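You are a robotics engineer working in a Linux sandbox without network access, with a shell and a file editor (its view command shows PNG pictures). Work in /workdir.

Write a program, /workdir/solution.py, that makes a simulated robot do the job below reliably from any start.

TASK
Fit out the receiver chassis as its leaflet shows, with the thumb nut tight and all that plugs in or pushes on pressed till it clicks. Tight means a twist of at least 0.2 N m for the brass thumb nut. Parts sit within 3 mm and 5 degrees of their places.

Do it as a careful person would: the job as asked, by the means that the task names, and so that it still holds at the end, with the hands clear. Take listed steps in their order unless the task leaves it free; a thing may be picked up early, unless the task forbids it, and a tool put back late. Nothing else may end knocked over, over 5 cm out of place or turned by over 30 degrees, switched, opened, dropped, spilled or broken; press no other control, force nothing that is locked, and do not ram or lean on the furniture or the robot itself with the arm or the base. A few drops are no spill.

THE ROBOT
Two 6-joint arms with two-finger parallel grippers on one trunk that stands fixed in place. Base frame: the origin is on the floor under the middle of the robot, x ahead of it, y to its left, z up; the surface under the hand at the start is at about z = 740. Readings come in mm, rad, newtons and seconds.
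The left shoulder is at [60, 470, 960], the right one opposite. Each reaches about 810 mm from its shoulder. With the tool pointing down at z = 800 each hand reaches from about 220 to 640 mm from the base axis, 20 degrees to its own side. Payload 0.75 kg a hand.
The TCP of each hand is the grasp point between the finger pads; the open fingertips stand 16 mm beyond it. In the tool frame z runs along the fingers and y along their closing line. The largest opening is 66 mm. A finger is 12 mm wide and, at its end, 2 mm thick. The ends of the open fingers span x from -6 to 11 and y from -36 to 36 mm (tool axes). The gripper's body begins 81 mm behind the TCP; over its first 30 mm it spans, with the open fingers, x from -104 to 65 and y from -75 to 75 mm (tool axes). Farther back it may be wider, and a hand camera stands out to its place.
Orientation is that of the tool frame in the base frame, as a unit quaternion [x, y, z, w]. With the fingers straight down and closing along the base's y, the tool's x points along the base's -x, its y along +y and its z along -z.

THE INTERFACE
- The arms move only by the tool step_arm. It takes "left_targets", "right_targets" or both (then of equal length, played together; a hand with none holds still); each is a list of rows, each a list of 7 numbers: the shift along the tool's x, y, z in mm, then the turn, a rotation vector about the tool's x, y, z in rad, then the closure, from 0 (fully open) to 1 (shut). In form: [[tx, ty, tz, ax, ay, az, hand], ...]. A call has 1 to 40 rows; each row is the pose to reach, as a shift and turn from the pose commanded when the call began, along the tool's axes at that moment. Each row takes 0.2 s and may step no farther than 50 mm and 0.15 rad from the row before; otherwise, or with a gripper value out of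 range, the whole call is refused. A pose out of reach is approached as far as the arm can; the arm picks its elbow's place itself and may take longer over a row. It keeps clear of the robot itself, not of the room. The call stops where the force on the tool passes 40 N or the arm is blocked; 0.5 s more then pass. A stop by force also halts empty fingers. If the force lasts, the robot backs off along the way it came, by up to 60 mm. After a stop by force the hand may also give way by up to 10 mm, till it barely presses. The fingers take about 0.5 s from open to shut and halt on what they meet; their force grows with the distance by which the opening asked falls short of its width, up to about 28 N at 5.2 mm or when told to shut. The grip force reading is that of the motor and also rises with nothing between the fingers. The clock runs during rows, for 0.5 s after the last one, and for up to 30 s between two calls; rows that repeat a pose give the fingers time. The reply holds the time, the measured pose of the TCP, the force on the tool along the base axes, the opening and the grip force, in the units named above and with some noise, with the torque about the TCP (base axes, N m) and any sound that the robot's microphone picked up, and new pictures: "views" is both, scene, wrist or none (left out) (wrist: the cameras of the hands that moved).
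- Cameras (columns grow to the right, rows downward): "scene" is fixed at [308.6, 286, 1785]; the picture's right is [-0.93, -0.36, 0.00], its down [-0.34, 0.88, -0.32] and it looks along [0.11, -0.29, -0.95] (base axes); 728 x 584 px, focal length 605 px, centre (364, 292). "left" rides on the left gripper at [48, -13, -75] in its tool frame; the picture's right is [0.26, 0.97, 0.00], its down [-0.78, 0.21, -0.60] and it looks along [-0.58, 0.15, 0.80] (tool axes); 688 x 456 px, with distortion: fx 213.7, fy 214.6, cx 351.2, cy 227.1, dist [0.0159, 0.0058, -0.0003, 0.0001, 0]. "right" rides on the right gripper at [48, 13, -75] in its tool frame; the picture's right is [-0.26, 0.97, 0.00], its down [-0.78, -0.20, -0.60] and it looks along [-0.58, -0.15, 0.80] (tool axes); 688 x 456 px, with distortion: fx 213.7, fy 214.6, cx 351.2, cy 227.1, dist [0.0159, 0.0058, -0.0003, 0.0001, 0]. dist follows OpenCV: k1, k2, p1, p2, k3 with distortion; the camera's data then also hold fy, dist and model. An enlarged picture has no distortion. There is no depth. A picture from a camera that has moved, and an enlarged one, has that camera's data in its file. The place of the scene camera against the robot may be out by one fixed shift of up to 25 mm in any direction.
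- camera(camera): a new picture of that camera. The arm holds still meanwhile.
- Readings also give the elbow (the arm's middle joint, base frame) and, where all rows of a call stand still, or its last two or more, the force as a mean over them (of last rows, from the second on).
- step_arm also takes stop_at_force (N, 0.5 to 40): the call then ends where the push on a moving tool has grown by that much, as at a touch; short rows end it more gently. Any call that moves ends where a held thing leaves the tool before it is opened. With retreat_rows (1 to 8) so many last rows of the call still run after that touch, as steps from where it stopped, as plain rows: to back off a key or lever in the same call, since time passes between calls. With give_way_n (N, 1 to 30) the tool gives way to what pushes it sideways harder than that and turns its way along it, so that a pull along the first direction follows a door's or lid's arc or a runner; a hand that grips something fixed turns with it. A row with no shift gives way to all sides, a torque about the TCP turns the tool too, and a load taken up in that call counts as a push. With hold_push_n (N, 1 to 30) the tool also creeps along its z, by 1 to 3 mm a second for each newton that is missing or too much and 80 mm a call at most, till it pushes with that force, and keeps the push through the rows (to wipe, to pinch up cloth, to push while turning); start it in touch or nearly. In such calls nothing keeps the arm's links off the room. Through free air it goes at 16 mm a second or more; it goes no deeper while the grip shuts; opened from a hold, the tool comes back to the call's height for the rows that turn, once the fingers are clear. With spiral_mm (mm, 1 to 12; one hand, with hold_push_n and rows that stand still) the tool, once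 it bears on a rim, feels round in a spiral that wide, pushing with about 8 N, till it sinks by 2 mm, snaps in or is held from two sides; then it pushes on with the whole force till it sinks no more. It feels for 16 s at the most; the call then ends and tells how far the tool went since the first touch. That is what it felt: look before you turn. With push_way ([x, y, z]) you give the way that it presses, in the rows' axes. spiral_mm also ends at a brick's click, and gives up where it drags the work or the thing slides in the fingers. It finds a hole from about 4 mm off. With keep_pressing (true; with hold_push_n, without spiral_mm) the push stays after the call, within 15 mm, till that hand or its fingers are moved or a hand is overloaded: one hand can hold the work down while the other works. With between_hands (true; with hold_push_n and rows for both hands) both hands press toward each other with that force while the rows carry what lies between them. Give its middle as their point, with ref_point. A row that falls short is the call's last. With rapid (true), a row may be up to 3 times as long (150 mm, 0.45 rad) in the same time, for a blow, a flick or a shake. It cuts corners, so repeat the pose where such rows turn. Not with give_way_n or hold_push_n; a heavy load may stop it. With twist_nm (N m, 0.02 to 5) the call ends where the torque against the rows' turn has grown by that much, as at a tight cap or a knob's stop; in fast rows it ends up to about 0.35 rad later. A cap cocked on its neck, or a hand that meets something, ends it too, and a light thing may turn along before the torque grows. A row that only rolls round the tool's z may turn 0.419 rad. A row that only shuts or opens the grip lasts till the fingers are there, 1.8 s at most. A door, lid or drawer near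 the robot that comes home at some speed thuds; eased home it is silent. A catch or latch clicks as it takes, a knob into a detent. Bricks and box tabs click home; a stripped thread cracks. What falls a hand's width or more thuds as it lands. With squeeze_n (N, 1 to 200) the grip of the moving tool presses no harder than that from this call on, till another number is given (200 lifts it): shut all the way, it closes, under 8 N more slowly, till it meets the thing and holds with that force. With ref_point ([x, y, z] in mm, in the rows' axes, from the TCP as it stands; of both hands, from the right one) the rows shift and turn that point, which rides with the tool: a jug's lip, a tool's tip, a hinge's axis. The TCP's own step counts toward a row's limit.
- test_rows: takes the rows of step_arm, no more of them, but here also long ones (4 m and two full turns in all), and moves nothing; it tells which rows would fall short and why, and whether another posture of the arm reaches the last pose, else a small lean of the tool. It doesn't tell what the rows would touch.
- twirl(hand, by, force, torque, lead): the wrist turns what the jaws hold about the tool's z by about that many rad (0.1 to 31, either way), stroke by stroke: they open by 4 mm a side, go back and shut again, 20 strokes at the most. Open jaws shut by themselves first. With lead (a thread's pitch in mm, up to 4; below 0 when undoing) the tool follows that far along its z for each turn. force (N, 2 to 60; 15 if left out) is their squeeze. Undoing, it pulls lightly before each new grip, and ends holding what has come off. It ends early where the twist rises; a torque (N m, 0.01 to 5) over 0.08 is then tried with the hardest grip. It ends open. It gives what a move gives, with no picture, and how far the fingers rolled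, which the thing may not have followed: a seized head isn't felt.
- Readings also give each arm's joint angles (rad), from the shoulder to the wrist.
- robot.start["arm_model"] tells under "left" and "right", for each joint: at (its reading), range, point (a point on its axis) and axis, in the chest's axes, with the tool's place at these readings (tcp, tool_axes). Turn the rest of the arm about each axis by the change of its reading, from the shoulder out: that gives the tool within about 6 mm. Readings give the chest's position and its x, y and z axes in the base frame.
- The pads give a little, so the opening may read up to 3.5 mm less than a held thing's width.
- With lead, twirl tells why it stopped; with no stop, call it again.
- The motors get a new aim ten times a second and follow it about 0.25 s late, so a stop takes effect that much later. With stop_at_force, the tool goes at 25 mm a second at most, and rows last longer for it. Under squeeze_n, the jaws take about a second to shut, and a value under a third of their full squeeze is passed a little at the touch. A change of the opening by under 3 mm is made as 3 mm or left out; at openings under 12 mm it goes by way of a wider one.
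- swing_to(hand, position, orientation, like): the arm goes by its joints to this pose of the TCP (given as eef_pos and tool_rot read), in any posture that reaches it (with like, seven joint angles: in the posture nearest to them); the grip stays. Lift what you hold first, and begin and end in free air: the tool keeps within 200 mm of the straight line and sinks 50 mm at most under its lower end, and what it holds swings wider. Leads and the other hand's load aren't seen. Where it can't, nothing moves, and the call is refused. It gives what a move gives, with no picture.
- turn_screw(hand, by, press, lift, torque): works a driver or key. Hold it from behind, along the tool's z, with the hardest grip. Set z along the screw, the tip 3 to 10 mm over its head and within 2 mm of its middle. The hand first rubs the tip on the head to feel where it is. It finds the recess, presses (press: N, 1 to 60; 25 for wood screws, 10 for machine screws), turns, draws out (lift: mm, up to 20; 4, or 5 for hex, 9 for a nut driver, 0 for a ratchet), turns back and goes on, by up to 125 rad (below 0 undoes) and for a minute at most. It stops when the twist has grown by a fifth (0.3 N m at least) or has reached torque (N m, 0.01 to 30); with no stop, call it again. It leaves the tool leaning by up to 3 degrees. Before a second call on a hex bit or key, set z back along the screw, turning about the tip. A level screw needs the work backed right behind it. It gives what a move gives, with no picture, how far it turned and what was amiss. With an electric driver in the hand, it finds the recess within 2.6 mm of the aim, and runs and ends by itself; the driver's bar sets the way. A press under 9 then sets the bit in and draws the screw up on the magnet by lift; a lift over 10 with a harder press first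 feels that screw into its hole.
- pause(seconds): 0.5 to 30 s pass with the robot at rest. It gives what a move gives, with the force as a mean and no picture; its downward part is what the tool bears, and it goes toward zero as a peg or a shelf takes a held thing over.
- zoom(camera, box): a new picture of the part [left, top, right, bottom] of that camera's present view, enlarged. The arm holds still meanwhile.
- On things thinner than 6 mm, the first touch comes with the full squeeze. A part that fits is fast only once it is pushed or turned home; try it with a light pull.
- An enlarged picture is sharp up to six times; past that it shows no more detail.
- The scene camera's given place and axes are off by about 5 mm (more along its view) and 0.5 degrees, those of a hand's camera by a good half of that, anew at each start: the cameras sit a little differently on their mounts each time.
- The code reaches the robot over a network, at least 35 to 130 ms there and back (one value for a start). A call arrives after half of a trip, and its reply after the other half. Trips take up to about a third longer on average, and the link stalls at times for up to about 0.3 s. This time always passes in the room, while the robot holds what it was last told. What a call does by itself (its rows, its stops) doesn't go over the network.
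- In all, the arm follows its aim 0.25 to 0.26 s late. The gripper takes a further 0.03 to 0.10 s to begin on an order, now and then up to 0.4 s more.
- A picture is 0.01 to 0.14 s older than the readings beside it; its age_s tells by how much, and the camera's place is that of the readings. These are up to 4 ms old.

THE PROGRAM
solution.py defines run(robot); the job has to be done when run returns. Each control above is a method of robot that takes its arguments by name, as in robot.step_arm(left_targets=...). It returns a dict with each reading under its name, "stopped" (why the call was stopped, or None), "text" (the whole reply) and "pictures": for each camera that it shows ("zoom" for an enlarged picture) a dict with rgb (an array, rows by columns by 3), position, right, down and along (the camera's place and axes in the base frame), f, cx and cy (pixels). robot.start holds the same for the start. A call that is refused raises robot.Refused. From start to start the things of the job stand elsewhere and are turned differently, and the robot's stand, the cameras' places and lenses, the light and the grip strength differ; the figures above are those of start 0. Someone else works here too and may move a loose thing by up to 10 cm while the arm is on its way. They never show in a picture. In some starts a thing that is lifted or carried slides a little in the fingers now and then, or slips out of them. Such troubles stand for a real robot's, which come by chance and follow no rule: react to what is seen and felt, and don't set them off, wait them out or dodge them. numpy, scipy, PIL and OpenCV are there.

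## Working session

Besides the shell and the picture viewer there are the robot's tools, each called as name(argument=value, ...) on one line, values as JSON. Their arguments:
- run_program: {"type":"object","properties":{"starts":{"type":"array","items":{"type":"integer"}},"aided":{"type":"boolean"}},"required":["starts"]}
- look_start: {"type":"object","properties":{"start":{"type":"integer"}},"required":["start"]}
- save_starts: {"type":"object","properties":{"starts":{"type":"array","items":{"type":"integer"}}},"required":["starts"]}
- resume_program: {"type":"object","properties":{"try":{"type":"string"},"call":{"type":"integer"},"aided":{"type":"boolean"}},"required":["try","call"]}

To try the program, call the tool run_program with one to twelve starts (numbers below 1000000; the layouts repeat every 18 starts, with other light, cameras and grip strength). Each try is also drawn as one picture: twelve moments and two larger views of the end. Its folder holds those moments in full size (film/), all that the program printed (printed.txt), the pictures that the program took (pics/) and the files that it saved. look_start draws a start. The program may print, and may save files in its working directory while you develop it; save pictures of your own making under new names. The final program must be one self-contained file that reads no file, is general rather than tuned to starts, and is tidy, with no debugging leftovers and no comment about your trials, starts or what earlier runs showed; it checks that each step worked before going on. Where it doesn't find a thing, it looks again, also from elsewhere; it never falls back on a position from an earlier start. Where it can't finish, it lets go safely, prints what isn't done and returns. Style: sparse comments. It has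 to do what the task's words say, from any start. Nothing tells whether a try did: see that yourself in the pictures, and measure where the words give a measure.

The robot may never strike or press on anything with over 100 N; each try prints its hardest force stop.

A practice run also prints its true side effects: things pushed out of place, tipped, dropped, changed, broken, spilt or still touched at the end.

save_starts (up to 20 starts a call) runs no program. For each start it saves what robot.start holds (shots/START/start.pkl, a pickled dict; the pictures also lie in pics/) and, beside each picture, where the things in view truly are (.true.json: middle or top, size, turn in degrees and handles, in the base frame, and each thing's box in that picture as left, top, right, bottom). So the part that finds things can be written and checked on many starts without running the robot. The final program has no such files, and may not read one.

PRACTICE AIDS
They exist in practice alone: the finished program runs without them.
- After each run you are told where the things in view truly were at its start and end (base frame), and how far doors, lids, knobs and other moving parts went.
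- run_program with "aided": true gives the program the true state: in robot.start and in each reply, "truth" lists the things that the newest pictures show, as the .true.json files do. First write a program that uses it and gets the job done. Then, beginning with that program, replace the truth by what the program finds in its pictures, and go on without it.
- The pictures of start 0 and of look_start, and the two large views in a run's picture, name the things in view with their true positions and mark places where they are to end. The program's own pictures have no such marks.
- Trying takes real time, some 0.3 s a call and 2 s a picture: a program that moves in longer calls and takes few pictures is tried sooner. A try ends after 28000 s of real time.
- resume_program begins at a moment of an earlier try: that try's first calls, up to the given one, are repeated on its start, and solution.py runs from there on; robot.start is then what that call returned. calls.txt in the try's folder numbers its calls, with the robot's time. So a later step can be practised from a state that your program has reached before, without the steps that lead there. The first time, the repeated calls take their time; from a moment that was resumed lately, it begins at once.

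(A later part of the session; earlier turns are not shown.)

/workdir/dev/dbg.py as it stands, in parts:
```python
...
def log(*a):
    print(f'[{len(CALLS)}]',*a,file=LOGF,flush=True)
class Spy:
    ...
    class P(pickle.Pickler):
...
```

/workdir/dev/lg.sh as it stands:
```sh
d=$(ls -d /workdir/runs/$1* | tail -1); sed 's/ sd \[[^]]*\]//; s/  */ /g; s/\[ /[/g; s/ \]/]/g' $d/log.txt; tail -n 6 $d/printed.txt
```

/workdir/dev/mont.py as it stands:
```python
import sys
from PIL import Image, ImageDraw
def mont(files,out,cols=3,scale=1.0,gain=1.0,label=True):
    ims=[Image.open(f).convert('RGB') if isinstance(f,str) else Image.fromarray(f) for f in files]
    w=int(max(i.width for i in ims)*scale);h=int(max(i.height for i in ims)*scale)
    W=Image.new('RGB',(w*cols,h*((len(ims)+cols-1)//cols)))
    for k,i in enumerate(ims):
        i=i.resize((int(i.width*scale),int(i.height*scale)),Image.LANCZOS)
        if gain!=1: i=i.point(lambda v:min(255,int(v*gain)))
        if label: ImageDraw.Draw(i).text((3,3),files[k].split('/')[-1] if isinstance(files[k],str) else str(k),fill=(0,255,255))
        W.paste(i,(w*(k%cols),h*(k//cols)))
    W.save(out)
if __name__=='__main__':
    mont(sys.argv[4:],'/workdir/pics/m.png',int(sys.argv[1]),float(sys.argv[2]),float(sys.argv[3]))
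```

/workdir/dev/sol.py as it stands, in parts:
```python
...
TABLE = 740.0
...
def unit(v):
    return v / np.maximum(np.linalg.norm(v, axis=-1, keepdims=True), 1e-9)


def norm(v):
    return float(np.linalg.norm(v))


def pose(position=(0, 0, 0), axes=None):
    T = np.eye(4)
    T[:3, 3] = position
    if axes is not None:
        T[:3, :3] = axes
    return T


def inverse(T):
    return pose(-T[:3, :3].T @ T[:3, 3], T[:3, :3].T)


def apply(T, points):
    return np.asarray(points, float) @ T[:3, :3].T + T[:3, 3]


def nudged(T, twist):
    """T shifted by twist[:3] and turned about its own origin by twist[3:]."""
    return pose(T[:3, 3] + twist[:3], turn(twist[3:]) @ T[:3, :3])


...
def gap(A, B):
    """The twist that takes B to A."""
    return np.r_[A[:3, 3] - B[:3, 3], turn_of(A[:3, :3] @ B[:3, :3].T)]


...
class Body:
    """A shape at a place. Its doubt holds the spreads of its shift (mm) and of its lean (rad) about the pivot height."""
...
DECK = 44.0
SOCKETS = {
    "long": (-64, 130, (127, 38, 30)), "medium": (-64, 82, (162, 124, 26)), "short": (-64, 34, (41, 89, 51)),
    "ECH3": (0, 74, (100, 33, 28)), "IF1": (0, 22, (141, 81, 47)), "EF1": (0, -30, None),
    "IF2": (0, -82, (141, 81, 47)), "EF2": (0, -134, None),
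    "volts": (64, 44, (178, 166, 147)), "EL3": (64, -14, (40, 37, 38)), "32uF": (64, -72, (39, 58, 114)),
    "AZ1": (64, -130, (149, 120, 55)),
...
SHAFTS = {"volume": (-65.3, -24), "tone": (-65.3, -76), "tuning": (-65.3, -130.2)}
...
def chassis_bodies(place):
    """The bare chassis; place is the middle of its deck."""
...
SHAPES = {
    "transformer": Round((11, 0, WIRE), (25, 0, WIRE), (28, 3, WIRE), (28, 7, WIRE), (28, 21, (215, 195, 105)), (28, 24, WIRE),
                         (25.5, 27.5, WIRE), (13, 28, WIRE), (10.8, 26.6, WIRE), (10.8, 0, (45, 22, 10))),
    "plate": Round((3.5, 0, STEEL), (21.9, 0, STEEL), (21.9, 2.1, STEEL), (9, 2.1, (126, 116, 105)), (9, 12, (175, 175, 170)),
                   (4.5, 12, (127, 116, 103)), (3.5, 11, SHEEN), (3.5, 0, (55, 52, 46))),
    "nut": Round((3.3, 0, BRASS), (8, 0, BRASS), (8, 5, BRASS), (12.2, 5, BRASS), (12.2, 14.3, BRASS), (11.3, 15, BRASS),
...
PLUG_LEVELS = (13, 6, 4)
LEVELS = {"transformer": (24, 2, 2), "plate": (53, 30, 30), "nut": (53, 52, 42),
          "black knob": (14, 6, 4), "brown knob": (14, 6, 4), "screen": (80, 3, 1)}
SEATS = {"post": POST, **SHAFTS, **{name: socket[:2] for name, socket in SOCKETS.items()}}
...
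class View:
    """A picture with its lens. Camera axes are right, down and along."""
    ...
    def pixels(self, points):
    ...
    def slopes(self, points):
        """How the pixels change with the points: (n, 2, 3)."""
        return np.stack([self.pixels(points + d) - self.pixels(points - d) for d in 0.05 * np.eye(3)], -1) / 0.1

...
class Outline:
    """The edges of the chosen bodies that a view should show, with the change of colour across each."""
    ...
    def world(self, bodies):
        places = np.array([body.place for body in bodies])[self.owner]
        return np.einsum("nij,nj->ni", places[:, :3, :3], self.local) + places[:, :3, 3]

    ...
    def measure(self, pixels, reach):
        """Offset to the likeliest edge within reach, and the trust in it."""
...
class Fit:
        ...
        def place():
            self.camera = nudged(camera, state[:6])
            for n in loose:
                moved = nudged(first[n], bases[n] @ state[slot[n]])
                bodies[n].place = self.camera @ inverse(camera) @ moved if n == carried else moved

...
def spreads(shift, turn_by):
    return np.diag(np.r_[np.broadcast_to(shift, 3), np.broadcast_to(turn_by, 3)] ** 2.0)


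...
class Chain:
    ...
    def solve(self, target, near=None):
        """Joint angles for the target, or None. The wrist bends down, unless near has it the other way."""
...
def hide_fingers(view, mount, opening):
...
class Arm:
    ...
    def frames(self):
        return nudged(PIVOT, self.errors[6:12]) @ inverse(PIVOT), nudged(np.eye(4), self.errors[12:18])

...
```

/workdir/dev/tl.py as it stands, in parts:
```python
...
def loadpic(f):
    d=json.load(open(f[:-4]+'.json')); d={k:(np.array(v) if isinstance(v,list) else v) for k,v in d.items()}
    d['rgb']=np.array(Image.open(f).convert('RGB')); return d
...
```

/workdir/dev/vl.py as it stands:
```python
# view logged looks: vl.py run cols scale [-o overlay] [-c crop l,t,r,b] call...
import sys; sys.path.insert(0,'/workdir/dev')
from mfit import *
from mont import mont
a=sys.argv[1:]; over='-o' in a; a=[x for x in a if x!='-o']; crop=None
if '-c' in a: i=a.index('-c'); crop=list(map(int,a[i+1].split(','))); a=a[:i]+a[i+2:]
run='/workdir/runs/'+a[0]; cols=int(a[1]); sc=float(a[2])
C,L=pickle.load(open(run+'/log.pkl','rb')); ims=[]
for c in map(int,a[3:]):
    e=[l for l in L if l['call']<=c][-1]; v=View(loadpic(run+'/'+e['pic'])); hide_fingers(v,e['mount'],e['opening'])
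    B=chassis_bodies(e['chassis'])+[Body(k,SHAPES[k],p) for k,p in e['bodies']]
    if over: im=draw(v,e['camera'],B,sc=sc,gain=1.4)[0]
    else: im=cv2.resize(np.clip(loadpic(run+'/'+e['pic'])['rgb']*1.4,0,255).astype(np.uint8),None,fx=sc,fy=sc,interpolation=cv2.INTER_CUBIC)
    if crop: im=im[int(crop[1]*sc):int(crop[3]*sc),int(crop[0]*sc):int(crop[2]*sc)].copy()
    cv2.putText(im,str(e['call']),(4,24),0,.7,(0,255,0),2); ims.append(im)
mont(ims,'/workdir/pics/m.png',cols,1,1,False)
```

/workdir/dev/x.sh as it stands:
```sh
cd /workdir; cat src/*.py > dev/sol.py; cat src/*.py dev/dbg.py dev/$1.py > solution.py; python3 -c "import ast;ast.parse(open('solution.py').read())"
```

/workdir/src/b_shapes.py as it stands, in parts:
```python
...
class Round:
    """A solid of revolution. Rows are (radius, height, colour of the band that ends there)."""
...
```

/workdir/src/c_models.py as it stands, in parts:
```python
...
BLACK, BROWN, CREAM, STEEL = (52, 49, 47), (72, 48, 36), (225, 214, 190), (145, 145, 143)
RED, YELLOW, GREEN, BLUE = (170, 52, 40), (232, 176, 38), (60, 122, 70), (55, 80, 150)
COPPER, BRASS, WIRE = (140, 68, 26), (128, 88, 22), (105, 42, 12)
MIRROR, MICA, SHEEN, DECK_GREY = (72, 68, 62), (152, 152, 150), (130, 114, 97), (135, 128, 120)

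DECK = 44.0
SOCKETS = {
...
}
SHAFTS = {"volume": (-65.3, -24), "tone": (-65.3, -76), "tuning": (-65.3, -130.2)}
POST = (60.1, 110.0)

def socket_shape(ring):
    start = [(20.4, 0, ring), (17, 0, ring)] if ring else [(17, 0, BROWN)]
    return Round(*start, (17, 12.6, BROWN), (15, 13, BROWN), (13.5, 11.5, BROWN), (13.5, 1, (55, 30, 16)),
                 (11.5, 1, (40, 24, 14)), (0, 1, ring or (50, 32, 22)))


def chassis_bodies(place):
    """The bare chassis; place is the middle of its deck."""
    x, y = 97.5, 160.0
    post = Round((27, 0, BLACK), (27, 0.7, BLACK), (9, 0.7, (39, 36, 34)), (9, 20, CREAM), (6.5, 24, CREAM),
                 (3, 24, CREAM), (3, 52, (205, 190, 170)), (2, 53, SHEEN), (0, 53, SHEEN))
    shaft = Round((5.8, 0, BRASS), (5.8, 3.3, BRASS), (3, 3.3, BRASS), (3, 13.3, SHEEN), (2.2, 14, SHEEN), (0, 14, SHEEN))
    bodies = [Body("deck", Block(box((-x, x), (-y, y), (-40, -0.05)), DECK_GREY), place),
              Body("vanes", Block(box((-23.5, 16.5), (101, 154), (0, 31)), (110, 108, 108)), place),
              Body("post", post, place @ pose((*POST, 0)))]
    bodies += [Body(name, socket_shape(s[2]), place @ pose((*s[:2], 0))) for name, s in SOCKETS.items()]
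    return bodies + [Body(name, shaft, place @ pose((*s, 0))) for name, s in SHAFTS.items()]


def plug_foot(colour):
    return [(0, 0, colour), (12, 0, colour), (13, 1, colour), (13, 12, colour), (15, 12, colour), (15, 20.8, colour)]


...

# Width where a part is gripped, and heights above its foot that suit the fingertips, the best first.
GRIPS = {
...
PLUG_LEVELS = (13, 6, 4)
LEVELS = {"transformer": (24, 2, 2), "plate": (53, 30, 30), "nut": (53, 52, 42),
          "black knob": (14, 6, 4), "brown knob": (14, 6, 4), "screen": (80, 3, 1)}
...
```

View /workdir/runs/020_start0/film.png

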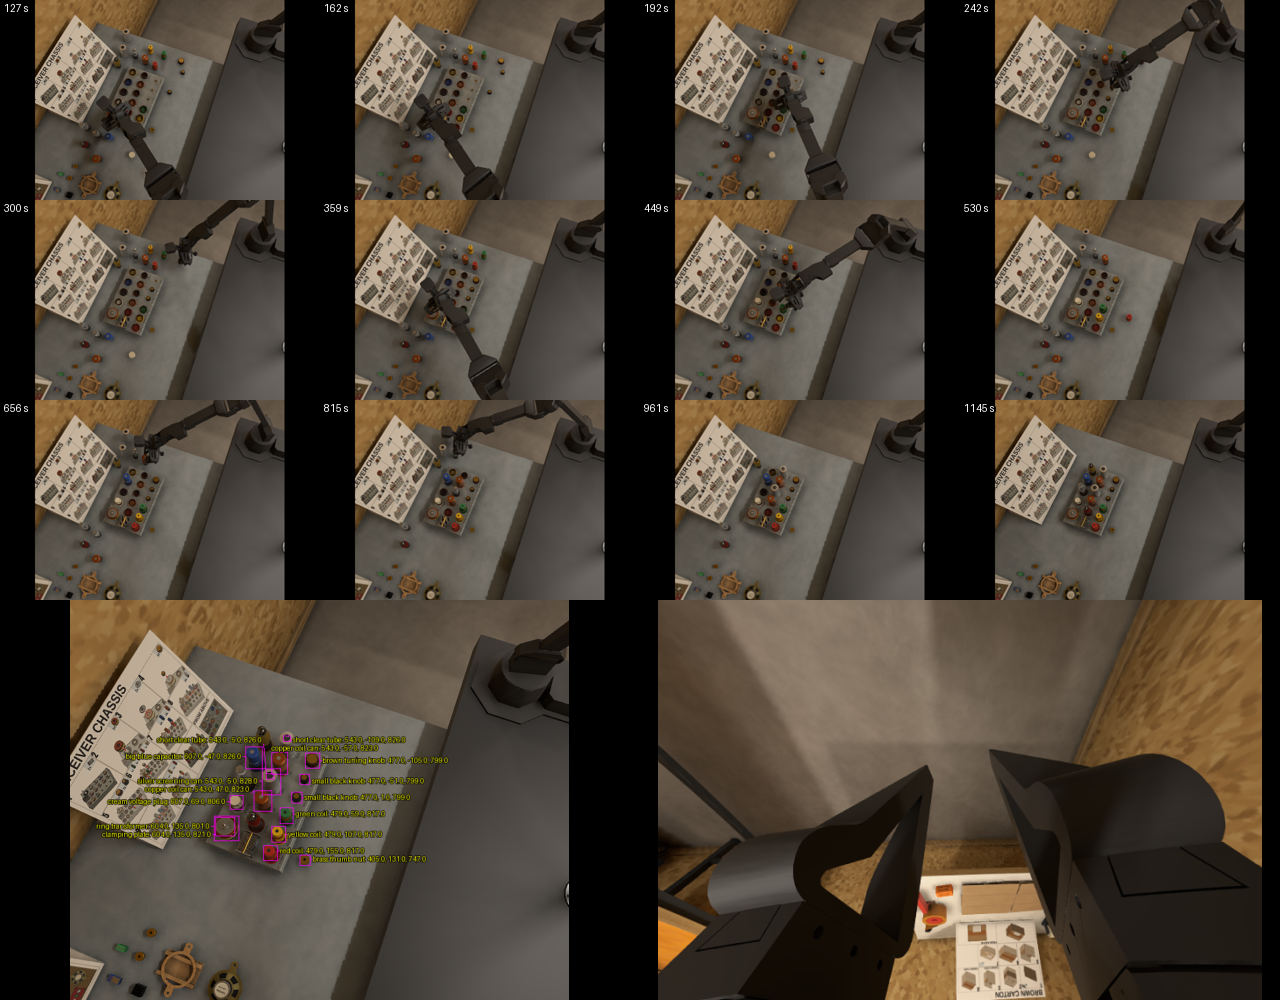

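```bash
cd /workdir; sh dev/lg.sh 020 | sed 's/ M \[[^]]*\]//; s/ tcp \[[^]]*\]//; s/ to \[[^]]*\]//' | awk '/^\[450\] ===/,/^\[498\] SEATED/' | cut -c1-170
cat > dev/hb.py <<'E'
# bundle refinement of profiles from hand pictures: hb.py run[:start]...
import sys; sys.path.insert(0,'/workdir/dev')
from mfit import *
import sol
np.set_printoptions(precision=1,suppress=True,linewidth=200)
runs=sys.argv[1:]
def fam(b): return 'socket' if b.kind in SOCKETS else 'shaft' if b.kind in SHAFTS else 'coil' if b.kind.endswith('coil') else b.kind
looks=[]; inst={}
ch0=None
for run in runs:
    C,L=pickle.load(open(f'/workdir/runs/{run}/log.pkl','rb'))
    for e in L:
        if not e.get('good',True): continue
        v=View(loadpic(f'/workdir/runs/{run}/'+e['pic'])); hide_fingers(v,e['mount'],e['opening'])
        ch=e['chassis'].copy(); ch[2,3]=TABLE+DECK; B=chassis_bodies(ch); keys=[('fix',b.kind) for b in B]; frames=[ch[:3,:3]]*len(B)
        for i,(k,p) in enumerate(e['bodies']):
            key=None; p=p.copy(); fr=np.eye(3)
            if i!=e.get('held'):
                loc=apply(inverse(ch),p[:3,3]); seat=min(SEATS,key=lambda s:norm(loc[:2]-SEATS[s]))
                if p[2,3]<745: key=('tab',run.split('_')[1],i,round(p[0,3]/40),round(p[1,3]/40)); p=inst.setdefault(key,pose([*p[:2,3],TABLE]))
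                elif norm(loc[:2]-SEATS[seat])<8: key=('fix',seat); p=ch@pose((*SEATS[seat],HOMES[k] if (HOMES:=getattr(sol,'HOMES',None)) else LEVELS.get(k,PLUG_LEVELS)[2])); fr=ch[:3,:3]
            B.append(Body(k,SHAPES[k],p)); keys.append(key); frames.append(fr)
        looks.append(dict(v=v,cam=e['camera'],cam0=e['camera'],B=B,keys=keys,base=[b.place.copy() for b in B],fr=frames,call=e['call']))
        v.rgb=v.rgb.astype(np.float16)
shapes={}
for l in looks:
    for b in l['B']:
        if isinstance(b.shape,Round): shapes.setdefault(fam(b),{})[id(b.shape)]=b.shape
idx={}; prior=[]
def par(key,sd):
    if key not in idx: idx[key]=len(prior); prior.append(sd)
    return idx[key]
lay={}
for f,ss in shapes.items():
    for s in ss.values():
        s.r0,s.z0=s.r.copy(),s.z.copy()
        lay[id(s)]=(np.array([par((f,'r',r),1.0 if r else 1e-3) for r in s.r]),np.array([par((f,'z',z),1.5 if (z and z<s.z.max()) or f in('socket','post','shaft') else 0.25) for z in s.z]))
for l in looks:
    for k in l['keys']:
        if k: [par(k+(a,),2.0 if k[0]=='tab' else 0.1 if k[1] in SOCKETS else 1.0) for a in 'xy']
prior=np.array(prior); x=np.zeros(len(prior)); N=len(x); Pc=np.linalg.inv(spreads(4,0.01))
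for reach in (4,3,2.5,2.5,2.5):
    A=np.diag(prior**-2.); g=-x/prior**2; back_=[]; stats={}
    for l in looks:
        v,B,cam=l['v'],l['B'],l['cam']; v.rgb=v.rgb.astype(np.float32)
        for b,k,p,fr in zip(B,l['keys'],l['base'],l['fr']):
            if k: b.place=nudged(p,np.r_[fr@[x[idx[k+('x',)]],x[idx[k+('y',)]],0],0,0,0])
        o=Outline(v,cam,B,[n for n,k in enumerate(l['keys']) if k])
        W=o.world(B); P=apply(inverse(cam),W); miss,tr=o.measure(v.pixels(P),reach); v.rgb=v.rgb.astype(np.float16)
        pull=np.einsum('ni,nij->nj',o.normal,v.slopes(P))@cam[:3,:3].T
        Jc=-np.c_[pull,np.cross(W-cam[:3,3],pull)]; J=np.zeros((len(miss),N))
        for n in np.unique(o.owner):
            own=np.flatnonzero(o.owner==n); b=B[n]; ri,zi=lay[id(b.shape)]; pl=pull[own]@b.place[:3,:3]
            rad=(pl[:,:2]*unit(o.local[own,:2])).sum(1); i=np.floor(o.profile[own]+1e-9).astype(int); s=o.profile[own]-i; j=np.minimum(i+1,len(ri)-1)
            for ii,w in((i,1-s),(j,s)):
                np.add.at(J,(own,ri[ii]),rad*w); np.add.at(J,(own,zi[ii]),pl[:,2]*w)
            k=l['keys'][n]; J[own,idx[k+('x',)]],J[own,idx[k+('y',)]]=(pull[own]@l['fr'][n])[:,:2].T
            ag=np.minimum(tr[own]/.5,1)*np.exp(-.5*(miss[own]/.9)**2); near=np.linalg.norm(P[own],axis=1)<220
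            for ii,ss,a in zip(i[near],s[near],ag[near]): stats.setdefault(fam(b),{}).setdefault(ii+.5*(ss>0),[]).append(a)
        w=tr/(1+(miss/max(reach/3,.7))**2)**2/(1+np.bincount(o.owner,tr,len(B))/60)[o.owner]
        Acc=Jc.T@(Jc*w[:,None])+Pc; Acx=Jc.T@(J*w[:,None]); gc=Jc.T@(w*miss)-Pc@gap(cam,l['cam0']); K=np.linalg.inv(Acc)
        A+=J.T@(J*w[:,None])-Acx.T@K@Acx; g+=J.T@(w*miss)-Acx.T@K@gc; back_.append((K,Acx,gc))
    d=np.linalg.solve(A,g)*1.3; x+=d
    for l,(K,Acx,gc) in zip(looks,back_): l['cam']=nudged(l['cam'],K@(gc*1.3-Acx@d))
    for f,ss in shapes.items():
        for s in ss.values(): ri,zi=lay[id(s)]; s.r=np.maximum(s.r0+x[ri],0)*(s.r0>0); s.z=s.z0+x[zi]
    print('mean agree %.3f'%np.mean(np.concatenate([a for f in stats.values() for a in f.values()])),flush=True)
for f,ss in shapes.items():
    s=max(ss.values(),key=lambda s:len(s.r)); st=stats.get(f,{})
    def a(k): return '' if len(st.get(k,[]))<20 else '%d'%min(9,np.mean(st[k])*10)
    print(f,':',' '.join(f'({r0:g}>{r:.1f},{z0:g}>{z:.1f}){a(i)}'+(f' ~{a(i+.5)}' if a(i+.5) else '') for i,(r0,z0,r,z) in enumerate(zip(s.r0,s.z0,s.r,s.z)) if r0))
print({k[1]+k[2]:round(x[i],2) for k,i in idx.items() if k[0]=='fix' and abs(x[i])>.15})
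print('cam shift',np.mean([gap(l['cam'],l['cam0'])[:3] for l in looks],0))
E
OMP_NUM_THREADS=1 python3 dev/hb.py 020_start0
```

```text
[450] ===== screen right t40 +0 +20 c1 [553.5 -13.5 785.]
[451] look right ov 0.44 n 320 d [-0.25 0.39 1.67] [4.27 -2.15 1.78] | screen sup 0.51/105 d [-0.46 -0.48 -0.]
[452] settle True 1 [1.62 -0.15 4.55 3.88 -6.75 -0.77]
[453] look right ov 0.51 n 328 d [-0.15 0.01 0.12] [2.49 2.68 -0.28] | screen sup 0.46/167 d [0.7 0.33 -0.]
[459] settle True 6 [0.26 0.26 -0.12 2.01 -5.74 -9.16]
[460] jaws F [-7.7 -3.3 0.4] op 37.8
[461] look right ov 0.40 n 365 d [0.13 0.2 -0.01] [-0.54 -0.52 -0.03] | screen sup 0.35/144 held d [1.02 -0.06 1.12] [0.43 -9.52 0.]
[462] look right ov 0.60 n 492 d [0.35 -0.7 -1.35] [-1.44 -3.42 -1.36] | screen sup 0.43/141 held d [0.61 -0.09 1.1] [6.19 -19.68 -0.]
[463] look right ov 0.63 n 540 d [-0.01 -0.15 -0.13] [0.05 -0.63 -0.19] | screen sup 0.46/145 held d [0.69 -0.05 1.1] [5.65 -18.79 0.]
[470] settle False 7 [-1.52 -0.65 -3.03 -3.07 7.22 5.89]
[476] lower 73.5 (75) n 6 F [-6.7 -5. -0.4] op 37.8 foot [552. -14.1 858.5] lean [6. 8.]
[491] lower 0.4 (2) n 15 F [1.8 2. 1.3] op 37.8 foot [552.9 -14. 785.4] lean [14. 24.]
[492] bear 6 F [1.6 1.6 11.5] op 37.8 foot [553.2 -13.5 784.6] lean [11. 20.]
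[493] bear 10 F [2.8 1.2 15.3] op 37.8 foot [553. -14.4 784.7] lean [10. 25.]
[494] * step_arm None heard: snap
[494] bear 14 F [4.7 3.9 13.3] op 37.1 foot [551.8 -16.8 775.8] lean [17. 37.]
[495] bear 0 F [0.7 1.2 0.6] op 37.1 foot [551.9 -16.5 775.7] lean [19. 35.]
[496] look right ov 0.50 n 654 d [0.11 0.46 -0.21] [1.32 1.39 1.62] | screen sup 0.28/76 held d [-0.52 0.85 -0.32] [-27.47 2.26 -0.]
[496] after F [0.7 1.2 0.6] op 37.1 foot [552. -19.2 774.3] lean [-0. 67.]
[497] jaws F [2. 0.2 0.3] op 47.9
[498] look right ov 0.52 n 844 d [0.21 -0.11 0.16] [-0.08 0.76 -1.47] | screen sup 0.30/99 d [-1.04 1.45 -0.53]
[498] SEATED screen [-2.5 -4.2 -11.3] [28. 46.]Traceback (most recent call last):
  File "/workdir/dev/hb.py", line 49, in <module>
    W=o.world(B); P=apply(inverse(cam),W); miss,tr=o.measure(v.pixels(P),reach); v.rgb=v.rgb.astype(np.float16)
                                                   ~~~~~~~~~^^^^^^^^^^^^^^^^^^^
  File "/workdir/dev/sol.py", line 416, in measure
    s = self.strength(pixels, offsets)
  File "/workdir/dev/sol.py", line 406, in strength
    change = sum(self.view.sample(grid + k * along + half) - self.view.sample(grid + k * along - half)
             ~~~^^^^^^^^^^^^^^^^^^^^^^^^^^^^^^^^^^^^^^^^^^^^^^^^^^^^^^^^^^^^^^^^^^^^^^^^^^^^^^^^^^^^^^
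                 for k in (-1.5, 0, 1.5)) / 3
                 ^^^^^^^^^^^^^^^^^^^^^^^^
  File "/workdir/dev/sol.py", line 406, in <genexpr>
    change = sum(self.view.sample(grid + k * along + half) - self.view.sample(grid + k * along - half)
                 ~~~~~~~~~~~~~~~~^^^^^^^^^^^^^^^^^^^^^^^^^
  File "/workdir/dev/sol.py", line 349, in sample
    grid = pixels.reshape(len(pixels), -1, 2).astype(np.float32)
           ~~~~~~~~~~~~~~^^^^^^^^^^^^^^^^^^^^
ValueError: cannot reshape array of size 0 into shape (0,newaxis,2)
```

```bash
cd /workdir; python3 - <<'E'
s=open('dev/hb.py').read()
s=s.replace("        W=o.world(B); P=","        if not len(o.owner): back_.append((np.zeros((6,6)),np.zeros((6,N)),np.zeros(6))); v.rgb=v.rgb.astype(np.float16); continue\n        W=o.world(B); P=")
open('dev/hb.py','w').write(s)
E
sed -i 's/^DECK = 44.0/DECK = 46.0/; s/^PLUG_LEVELS = .*/PLUG_LEVELS = (12, 3.3, 2)/' src/c_models.py
python3 - <<'E'
s=open('/workdir/src/c_models.py').read()
a=s.index('LEVELS = {"transformer"'); b=s.index('SEATS =')
s=s[:a]+'''LEVELS = {"transformer": (24, 1, 1), "plate": (52.5, 29, 29), "nut": (52.5, 52, 41),
          "black knob": (13.5, 5.3, 4), "brown knob": (13.5, 5.3, 4), "screen": (78, 1.8, 0.5)}
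'''+s[b:]
open('/workdir/src/c_models.py','w').write(s)
E
sh dev/x.sh e11; sed -i 's/ch\[2,3\]=TABLE+DECK;/dz=TABLE+DECK-ch[2,3]; ch[2,3]+=dz; e["camera"][2,3]+=dz*.7;/' dev/hb.py; time OMP_NUM_THREADS=1 python3 dev/hb.py 020_start0
```

```text
mean agree 0.510
mean agree 0.645
mean agree 0.690
mean agree 0.707
mean agree 0.713
post : (27>26.9,0>0.2) (27>26.9,0.7>0.3)7 (9>9.0,0.7>0.3) (9>9.0,20>20.0) (6.5>6.5,24>24.0) (3>2.4,24>24.0) ~4 (3>2.4,52>52.4)3 (2>1.9,53>52.3)4
socket : (20.4>19.6,0>-0.1)9 ~8 (17>16.8,0>-0.1)8 ~6 (17>16.8,12.6>12.5)7 ~6 (15>14.8,13>14.1)6 (13.5>13.1,11.5>12.2)6 (13.5>13.1,1>1.9) (11.5>10.9,1>1.9)9
shaft : (5.8>6.0,0>0.1)8 ~7 (5.8>6.0,3.3>3.1)7 (3>3.0,3.3>3.1)3 ~4 (3>3.0,13.3>13.1)5 (2.2>1.6,14>14.3)7
black knob : (12>11.8,0>0.1)8 ~8 (12>11.8,2.4>2.4)9 (10>9.7,3>3.0) ~8 (9.8>9.9,15.5>15.8)8 ~8 (8.5>9.4,17.5>17.7)8 (6.9>6.9,17.8>17.9)8
brown knob : (18>17.9,0>0.1)6 ~8 (18>17.9,2.4>2.1)8 (16>15.8,3>3.0) ~6 (15.8>15.9,15.5>15.6)7 ~7 (14.5>15.2,17.5>18.0)8 (12.9>12.8,17.8>17.9)7
short tube : (12>11.8,0>0.0)9 (13>12.5,1>0.5)8 ~8 (13>12.5,12>12.0) (15>14.7,12>12.0)5 ~7 (15>14.7,20.8>20.5)7 (13.2>13.1,22.6>21.9)6 (7>6.8,22.6>21.9)0 (7>6.8,28.8>29.4)4 (10.3>10.4,28.8>29.4)8 (10.3>10.4,29.3>29.4)8 (7>6.8,29.3>29.4)4 ~8 (7>6.8,57.7>57.9) (10.3>10.4,57.7>57.9)6 (10.3>10.4,58.2>57.9)6 (10.7>10.7,68.8>68.9)5 ~5 (7.8>8.2,73.6>73.7)4
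copper can : (12>11.7,0>0.0)8 (13>12.6,1>0.8)8 (13>12.6,12>12.3) (15>16.7,12>12.3)6 ~8 (15>16.7,20.8>21.2)8 (17>16.9,21>21.4)7 ~6 (17>16.9,66.7>66.7)7 ~7 (14>13.7,70>70.0)7 (5>5.0,70>70.0)8
screen : (18>18.0,0>0.2) (19.7>20.7,0>0.2)3 (18.6>18.8,7>7.0) ~4 (18.5>18.5,80>79.3)3 ~7 (17>17.0,82.5>81.9)6 (9>8.7,82.7>82.5)8 (9>8.7,40>40.0)
coil : (12>11.8,0>0.1)9 (13>12.6,1>0.9)8 ~6 (13>12.6,12>12.3) (15>14.8,12>12.3)7 ~6 (15>14.8,20.8>20.5)7 (13.4>13.8,22.4>22.0)7 (12.3>13.7,22.4>22.0)7 ~5 (12.4>12.4,26>28.0)4 ~6 (12.4>12.4,41>42.3)5 (12>11.8,41>42.3)5 ~6 (12>11.8,56.8>56.9)7 (11>11.0,58>58.0)6 (4>3.8,58>58.0)9
tall tube : (12>11.8,0>0.0) (13>12.6,1>0.7) (13>12.6,12>12.1) (15>14.7,12>12.1)3 (15>14.7,20.8>20.5)7 (13.2>13.3,22.6>22.1)6 (7>6.9,22.6>22.1) (7>6.9,28.8>29.5)4 (10.3>10.4,28.8>29.5)6 (10.3>10.4,29.3>29.5)7 (7>6.9,29.3>29.5)5 ~9 (7>6.9,85.7>85.9) (10.3>10.4,85.7>85.9)4 (10.3>10.4,86.2>86.0)4 (10.7>10.5,96.8>96.9)5 ~5 (7.8>7.7,101.6>101.6)4
red tube : (12>11.8,0>-0.0) (13>12.7,1>0.7)8 (13>12.7,12>12.2) (15>14.8,12>12.2)5 ~8 (15>14.8,20.8>20.6)8 (13>12.7,22.6>21.6)5 ~7 (14.7>14.4,35>33.3)8 ~9 (16.4>16.2,48>46.4)8 ~9 (15.6>15.8,56>54.7)8 ~8 (11.4>11.3,69>68.9)8 ~7 (11.1>11.0,75>75.3)7 ~7 (9.6>9.9,79.5>78.7)5 ~5 (6>5.6,82.7>82.5)5
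voltage plug : (12>12.0,0>0.0) (13>13.0,1>1.2)7 (13>13.0,12>12.3) (15>15.0,12>12.3)9 ~6 (15>15.0,20.8>20.6)7 (13.4>13.5,22.4>21.7)8 (12.7>12.5,22.4>21.7)2 ~3 (12.7>12.5,35.2>35.7)7 (11.7>12.4,36>35.7)7
yellow tube : (12>11.8,0>-0.0) (13>12.5,1>0.7)8 (13>12.5,12>12.2) (15>14.6,12>12.2)5 (15>14.6,20.8>20.0)7 (13>12.5,22.6>21.3)7 ~6 (15.9>15.9,41>39.4)7 ~8 (17.6>17.8,54>51.9)6 ~5 (16.8>16.2,62>60.1) ~5 (11.4>11.0,78>74.9)6 (11.1>10.5,83>81.6) (9.6>8.8,87.5>85.9) (6>4.8,90.7>88.5)
capacitor : (12>11.8,0>0.0) (13>12.5,1>0.6)8 (13>12.5,12>11.5) (15>15.5,12>11.5)5 ~7 (15>15.5,20.8>20.9)6 (16>15.7,21>21.3)6 ~7 (16>15.7,72.7>72.7)6 ~8 (13>12.5,76>76.0)8 (5>4.9,76>76.0)8
nut : (3.3>3.1,0>0.0) (8>7.9,0>0.0) (8>7.9,5>5.9) (12.2>12.4,5>5.9)4 (12.2>12.4,14.3>13.3)6 (11.3>11.5,15>14.9)9 (3.3>3.1,15>14.9)8 (3.3>3.1,0>0.0)
transformer : (11>11.0,0>-0.1) (25>26.5,0>-0.1)0 ~1 (28>28.0,3>3.1)4 ~4 (28>28.0,7>7.0)8 ~5 (28>28.0,21>21.2)9 ~9 (28>28.0,24>23.8)8 ~8 (25.5>26.9,27.5>26.8)7 (13>13.0,28>28.0) (10.8>10.8,26.6>26.6) (10.8>10.8,0>-0.1)
plate : (3.5>2.9,0>0.5) (21.9>22.0,0>0.5)5 ~8 (21.9>22.0,2.1>2.8)8 (9>8.7,2.1>2.8) (9>8.7,12>12.0)7 (4.5>4.0,12>12.0)5 (3.5>2.9,11>10.2)2 (3.5>2.9,0>0.5)
{'postx': np.float64(0.41), 'posty': np.float64(-0.25), 'volumex': np.float64(-0.68), 'tonex': np.float64(-0.58), 'tuningx': np.float64(-0.49), 'tuningy': np.float64(0.15)}
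cam shift [ 0.1 -0.1 -0. ]
real	0m29.233s
user	0m27.915s
sys	0m0.213s
```

```bash
cd /workdir; python3 - <<'E'
s=open('src/c_models.py').read()
def sub(a,b):
    global s; assert a in s,a; s=s.replace(a,b)
sub('"volume": (-65.3, -24), "tone": (-65.3, -76), "tuning": (-65.3, -130.2)','"volume": (-66, -24), "tone": (-66, -76), "tuning": (-66, -130)')
sub('POST = (60.1, 110.0)','POST = (60.5, 109.8)')
sub('[(20.4, 0, ring), (17, 0, ring)] if ring else [(17, 0, BROWN)]','[(19.6, 0, ring), (16.8, 0, ring)] if ring else [(16.8, 0, BROWN)]')
sub('''(17, 12.6, BROWN), (15, 13, BROWN), (13.5, 11.5, BROWN), (13.5, 1, (55, 30, 16)),
                 (11.5, 1, (40, 24, 14)), (0, 1, ring''','''(16.8, 12.5, BROWN), (14.8, 14, BROWN), (13.1, 12.2, BROWN), (13.1, 2, (55, 30, 16)),
                 (10.9, 2, (40, 24, 14)), (0, 2, ring''')
sub('''(27, 0, BLACK), (27, 0.7, BLACK), (9, 0.7, (39''','''(27, 0, BLACK), (27, 0.4, BLACK), (9, 0.4, (39''')
sub('(3, 24, CREAM), (3, 52, (205, 190, 170)), (2, 53, SHEEN), (0, 53, SHEEN)','(2.5, 24, CREAM), (2.5, 52, (205, 190, 170)), (1.8, 52.5, SHEEN), (0, 52.5, SHEEN)')
sub('(5.8, 0, BRASS), (5.8, 3.3, BRASS), (3, 3.3, BRASS), (3, 13.3, SHEEN), (2.2, 14, SHEEN), (0, 14, SHEEN)','(6, 0, BRASS), (6, 3.1, BRASS), (3, 3.1, BRASS), (3, 13.1, SHEEN), (1.6, 14.3, SHEEN), (0, 14.3, SHEEN)')
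a=s.index('def plug_foot'); b=s.index('# Width where a part')
s=s[:a]+'''def plug_foot(colour, collar=14.8):
    return [(0, 0, colour), (11.8, 0, colour), (12.6, 0.8, colour), (12.6, 12.1, colour), (collar, 12.1, colour), (collar, 20.6, colour)]


def coil(colour):
    return Round(*plug_foot(colour), (13.8, 22, colour), (11.8, 22, colour), (11.8, 28, colour), (12.4, 28, colour), (12.4, 42.3, COPPER),
                 (11.8, 42.3, colour), (11.8, 56.9, colour), (11, 58, colour), (3.8, 58, colour), (0, 58, BLACK))


def can(colour, radius, height):
    return Round(*plug_foot(BLACK, radius), (radius, 21.3, BLACK), (radius, height - 3.3, colour), (radius - 3.2, height, colour),
                 (5, height, colour), (0, height, SHEEN))


def bulb(belly, middle, neck, height, colour):
    return Round(*plug_foot(BLACK), (12.7, 21.7, BLACK), (belly - 1.8, middle - 13, colour), (belly, middle, colour),
                 (belly - 0.8, middle + 8, colour), (11.3, neck, colour), (11, height - 8.7, MIRROR), (9.8, height - 5.2, MIRROR),
                 (5.6, height - 1.4, MIRROR), (0, height, MIRROR))


def clear_tube(height):
    """What shows of a clear tube: its foot and the works inside the glass."""
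    return Round(*plug_foot(BLACK), (13.2, 22, BLACK), (6.8, 22, MIRROR), (6.8, 29.2, STEEL), (10.4, 29.2, MICA), (10.4, 29.6, MICA),
                 (6.8, 29.6, MICA), (6.8, height - 18.3, STEEL), (10.4, height - 18.3, MICA), (10.4, height - 17.9, MICA),
                 (0, height - 17.9, MICA), (0, height - 7.1, STEEL), (10.6, height - 7.1, STEEL), (8, height - 2.3, (122, 115, 110)),
                 (0, height - 2.3, SHEEN))


def knob(colour, radius):
    return Round((0, 0, colour), (radius, 0, colour), (radius, 2.3, colour), (radius - 2.1, 3, colour), (radius - 2, 15.7, colour),
                 (radius - 2.6, 17.9, colour), (radius - 5, 17.9, colour), (0, 17.9, (138, 96, 28)))


SHAPES = {
    "transformer": Round((11, 0, WIRE), (26.5, 0, WIRE), (28, 3, WIRE), (28, 7, WIRE), (28, 21.2, (215, 195, 105)), (28, 23.8, WIRE),
                         (26.7, 27, WIRE), (24, 28, WIRE), (13, 28, WIRE), (10.8, 26.6, WIRE), (10.8, 0, (45, 22, 10))),
    "plate": Round((3, 0, STEEL), (21.9, 0, STEEL), (21.9, 2.5, STEEL), (8.8, 2.5, (126, 116, 105)), (8.8, 12, (175, 175, 170)),
                   (4, 12, (127, 116, 103)), (3, 10.5, SHEEN), (3, 0, (55, 52, 46))),
    "nut": Round((3, 0, BRASS), (8, 0, BRASS), (8, 6, BRASS), (12.2, 6, BRASS), (12.2, 13.8, BRASS), (11.5, 15, BRASS),
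                 (3, 15, (114, 74, 13)), (3, 0, (55, 36, 11))),
    "black knob": knob((46, 44, 42), 11.9), "brown knob": knob((68, 44, 34), 17.9),
    "voltage plug": Round(*plug_foot(CREAM), (13.5, 21.8, CREAM), (12.5, 21.8, CREAM), (12.5, 35.8, CREAM), (0, 35.8, CREAM)),
    "red coil": coil(RED), "yellow coil": coil(YELLOW), "green coil": coil(GREEN),
    "copper can": can((130, 64, 26), 16.8, 70), "capacitor": can(BLUE, 15.7, 76),
    "short tube": clear_tube(76), "tall tube": clear_tube(104),
    "screen": Round((18, 0, STEEL), (19.7, 0, STEEL), (18.6, 7, (112, 114, 117)), (18.6, 79.5, STEEL), (17, 82.2, STEEL),
                    (8.7, 82.5, (172, 146, 120)), (8.7, 40, (85, 80, 75)), (0, 40, (70, 66, 62))),
    "red tube": bulb(16.3, 46.5, 69, 84, (123, 40, 30)), "yellow tube": bulb(17.6, 52, 76, 92, (139, 111, 47)),
}
GLASS = {"short tube": bulb(15, 44, 62, 76, MICA), "tall tube": bulb(19.5, 58, 88, 104, MICA)}

'''+s[b:]
open('src/c_models.py','w').write(s)
E
sh dev/x.sh e11; python3 dev/vl.py 020_start0 4 2.2 -c 240,20,460,330 177 181 451 453 462 499 502 498 && cp pics/m.png pics/m1.png;  sh dev/lg.sh 020 | grep -E 'jaws|=====' | sed 's/tcp.*op/op/' | awk '/=====/{printf "\n%s %s %s: ",$3,$4,$5} /jaws/{printf "%s ",$NF}'
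```

```text
black knob left: 18.5 30.4 
black knob right: 18.9 30.4 
brown knob right: 30.4 43.4 
voltage plug left: 24.1 36.0 
green coil right: 22.4 35.3 
yellow coil right: 22.8 35.7 
red coil right: 22.4 35.3 
red coil left: 22.4 35.3 
capacitor left t55: 30.4 43.4 
copper can right: 32.5 45.5 
copper can left: 32.5 45.5 
short tube left: 22.0 33.9 
short tube right: 21.7 33.6 
screen right t40: 37.8 47.9 
screen right t35: 37.4 48.3 
tall tube left: 22.8 33.6 
yellow tube right: 22.0 33.9 
red tube left: 22.8 34.3 
```

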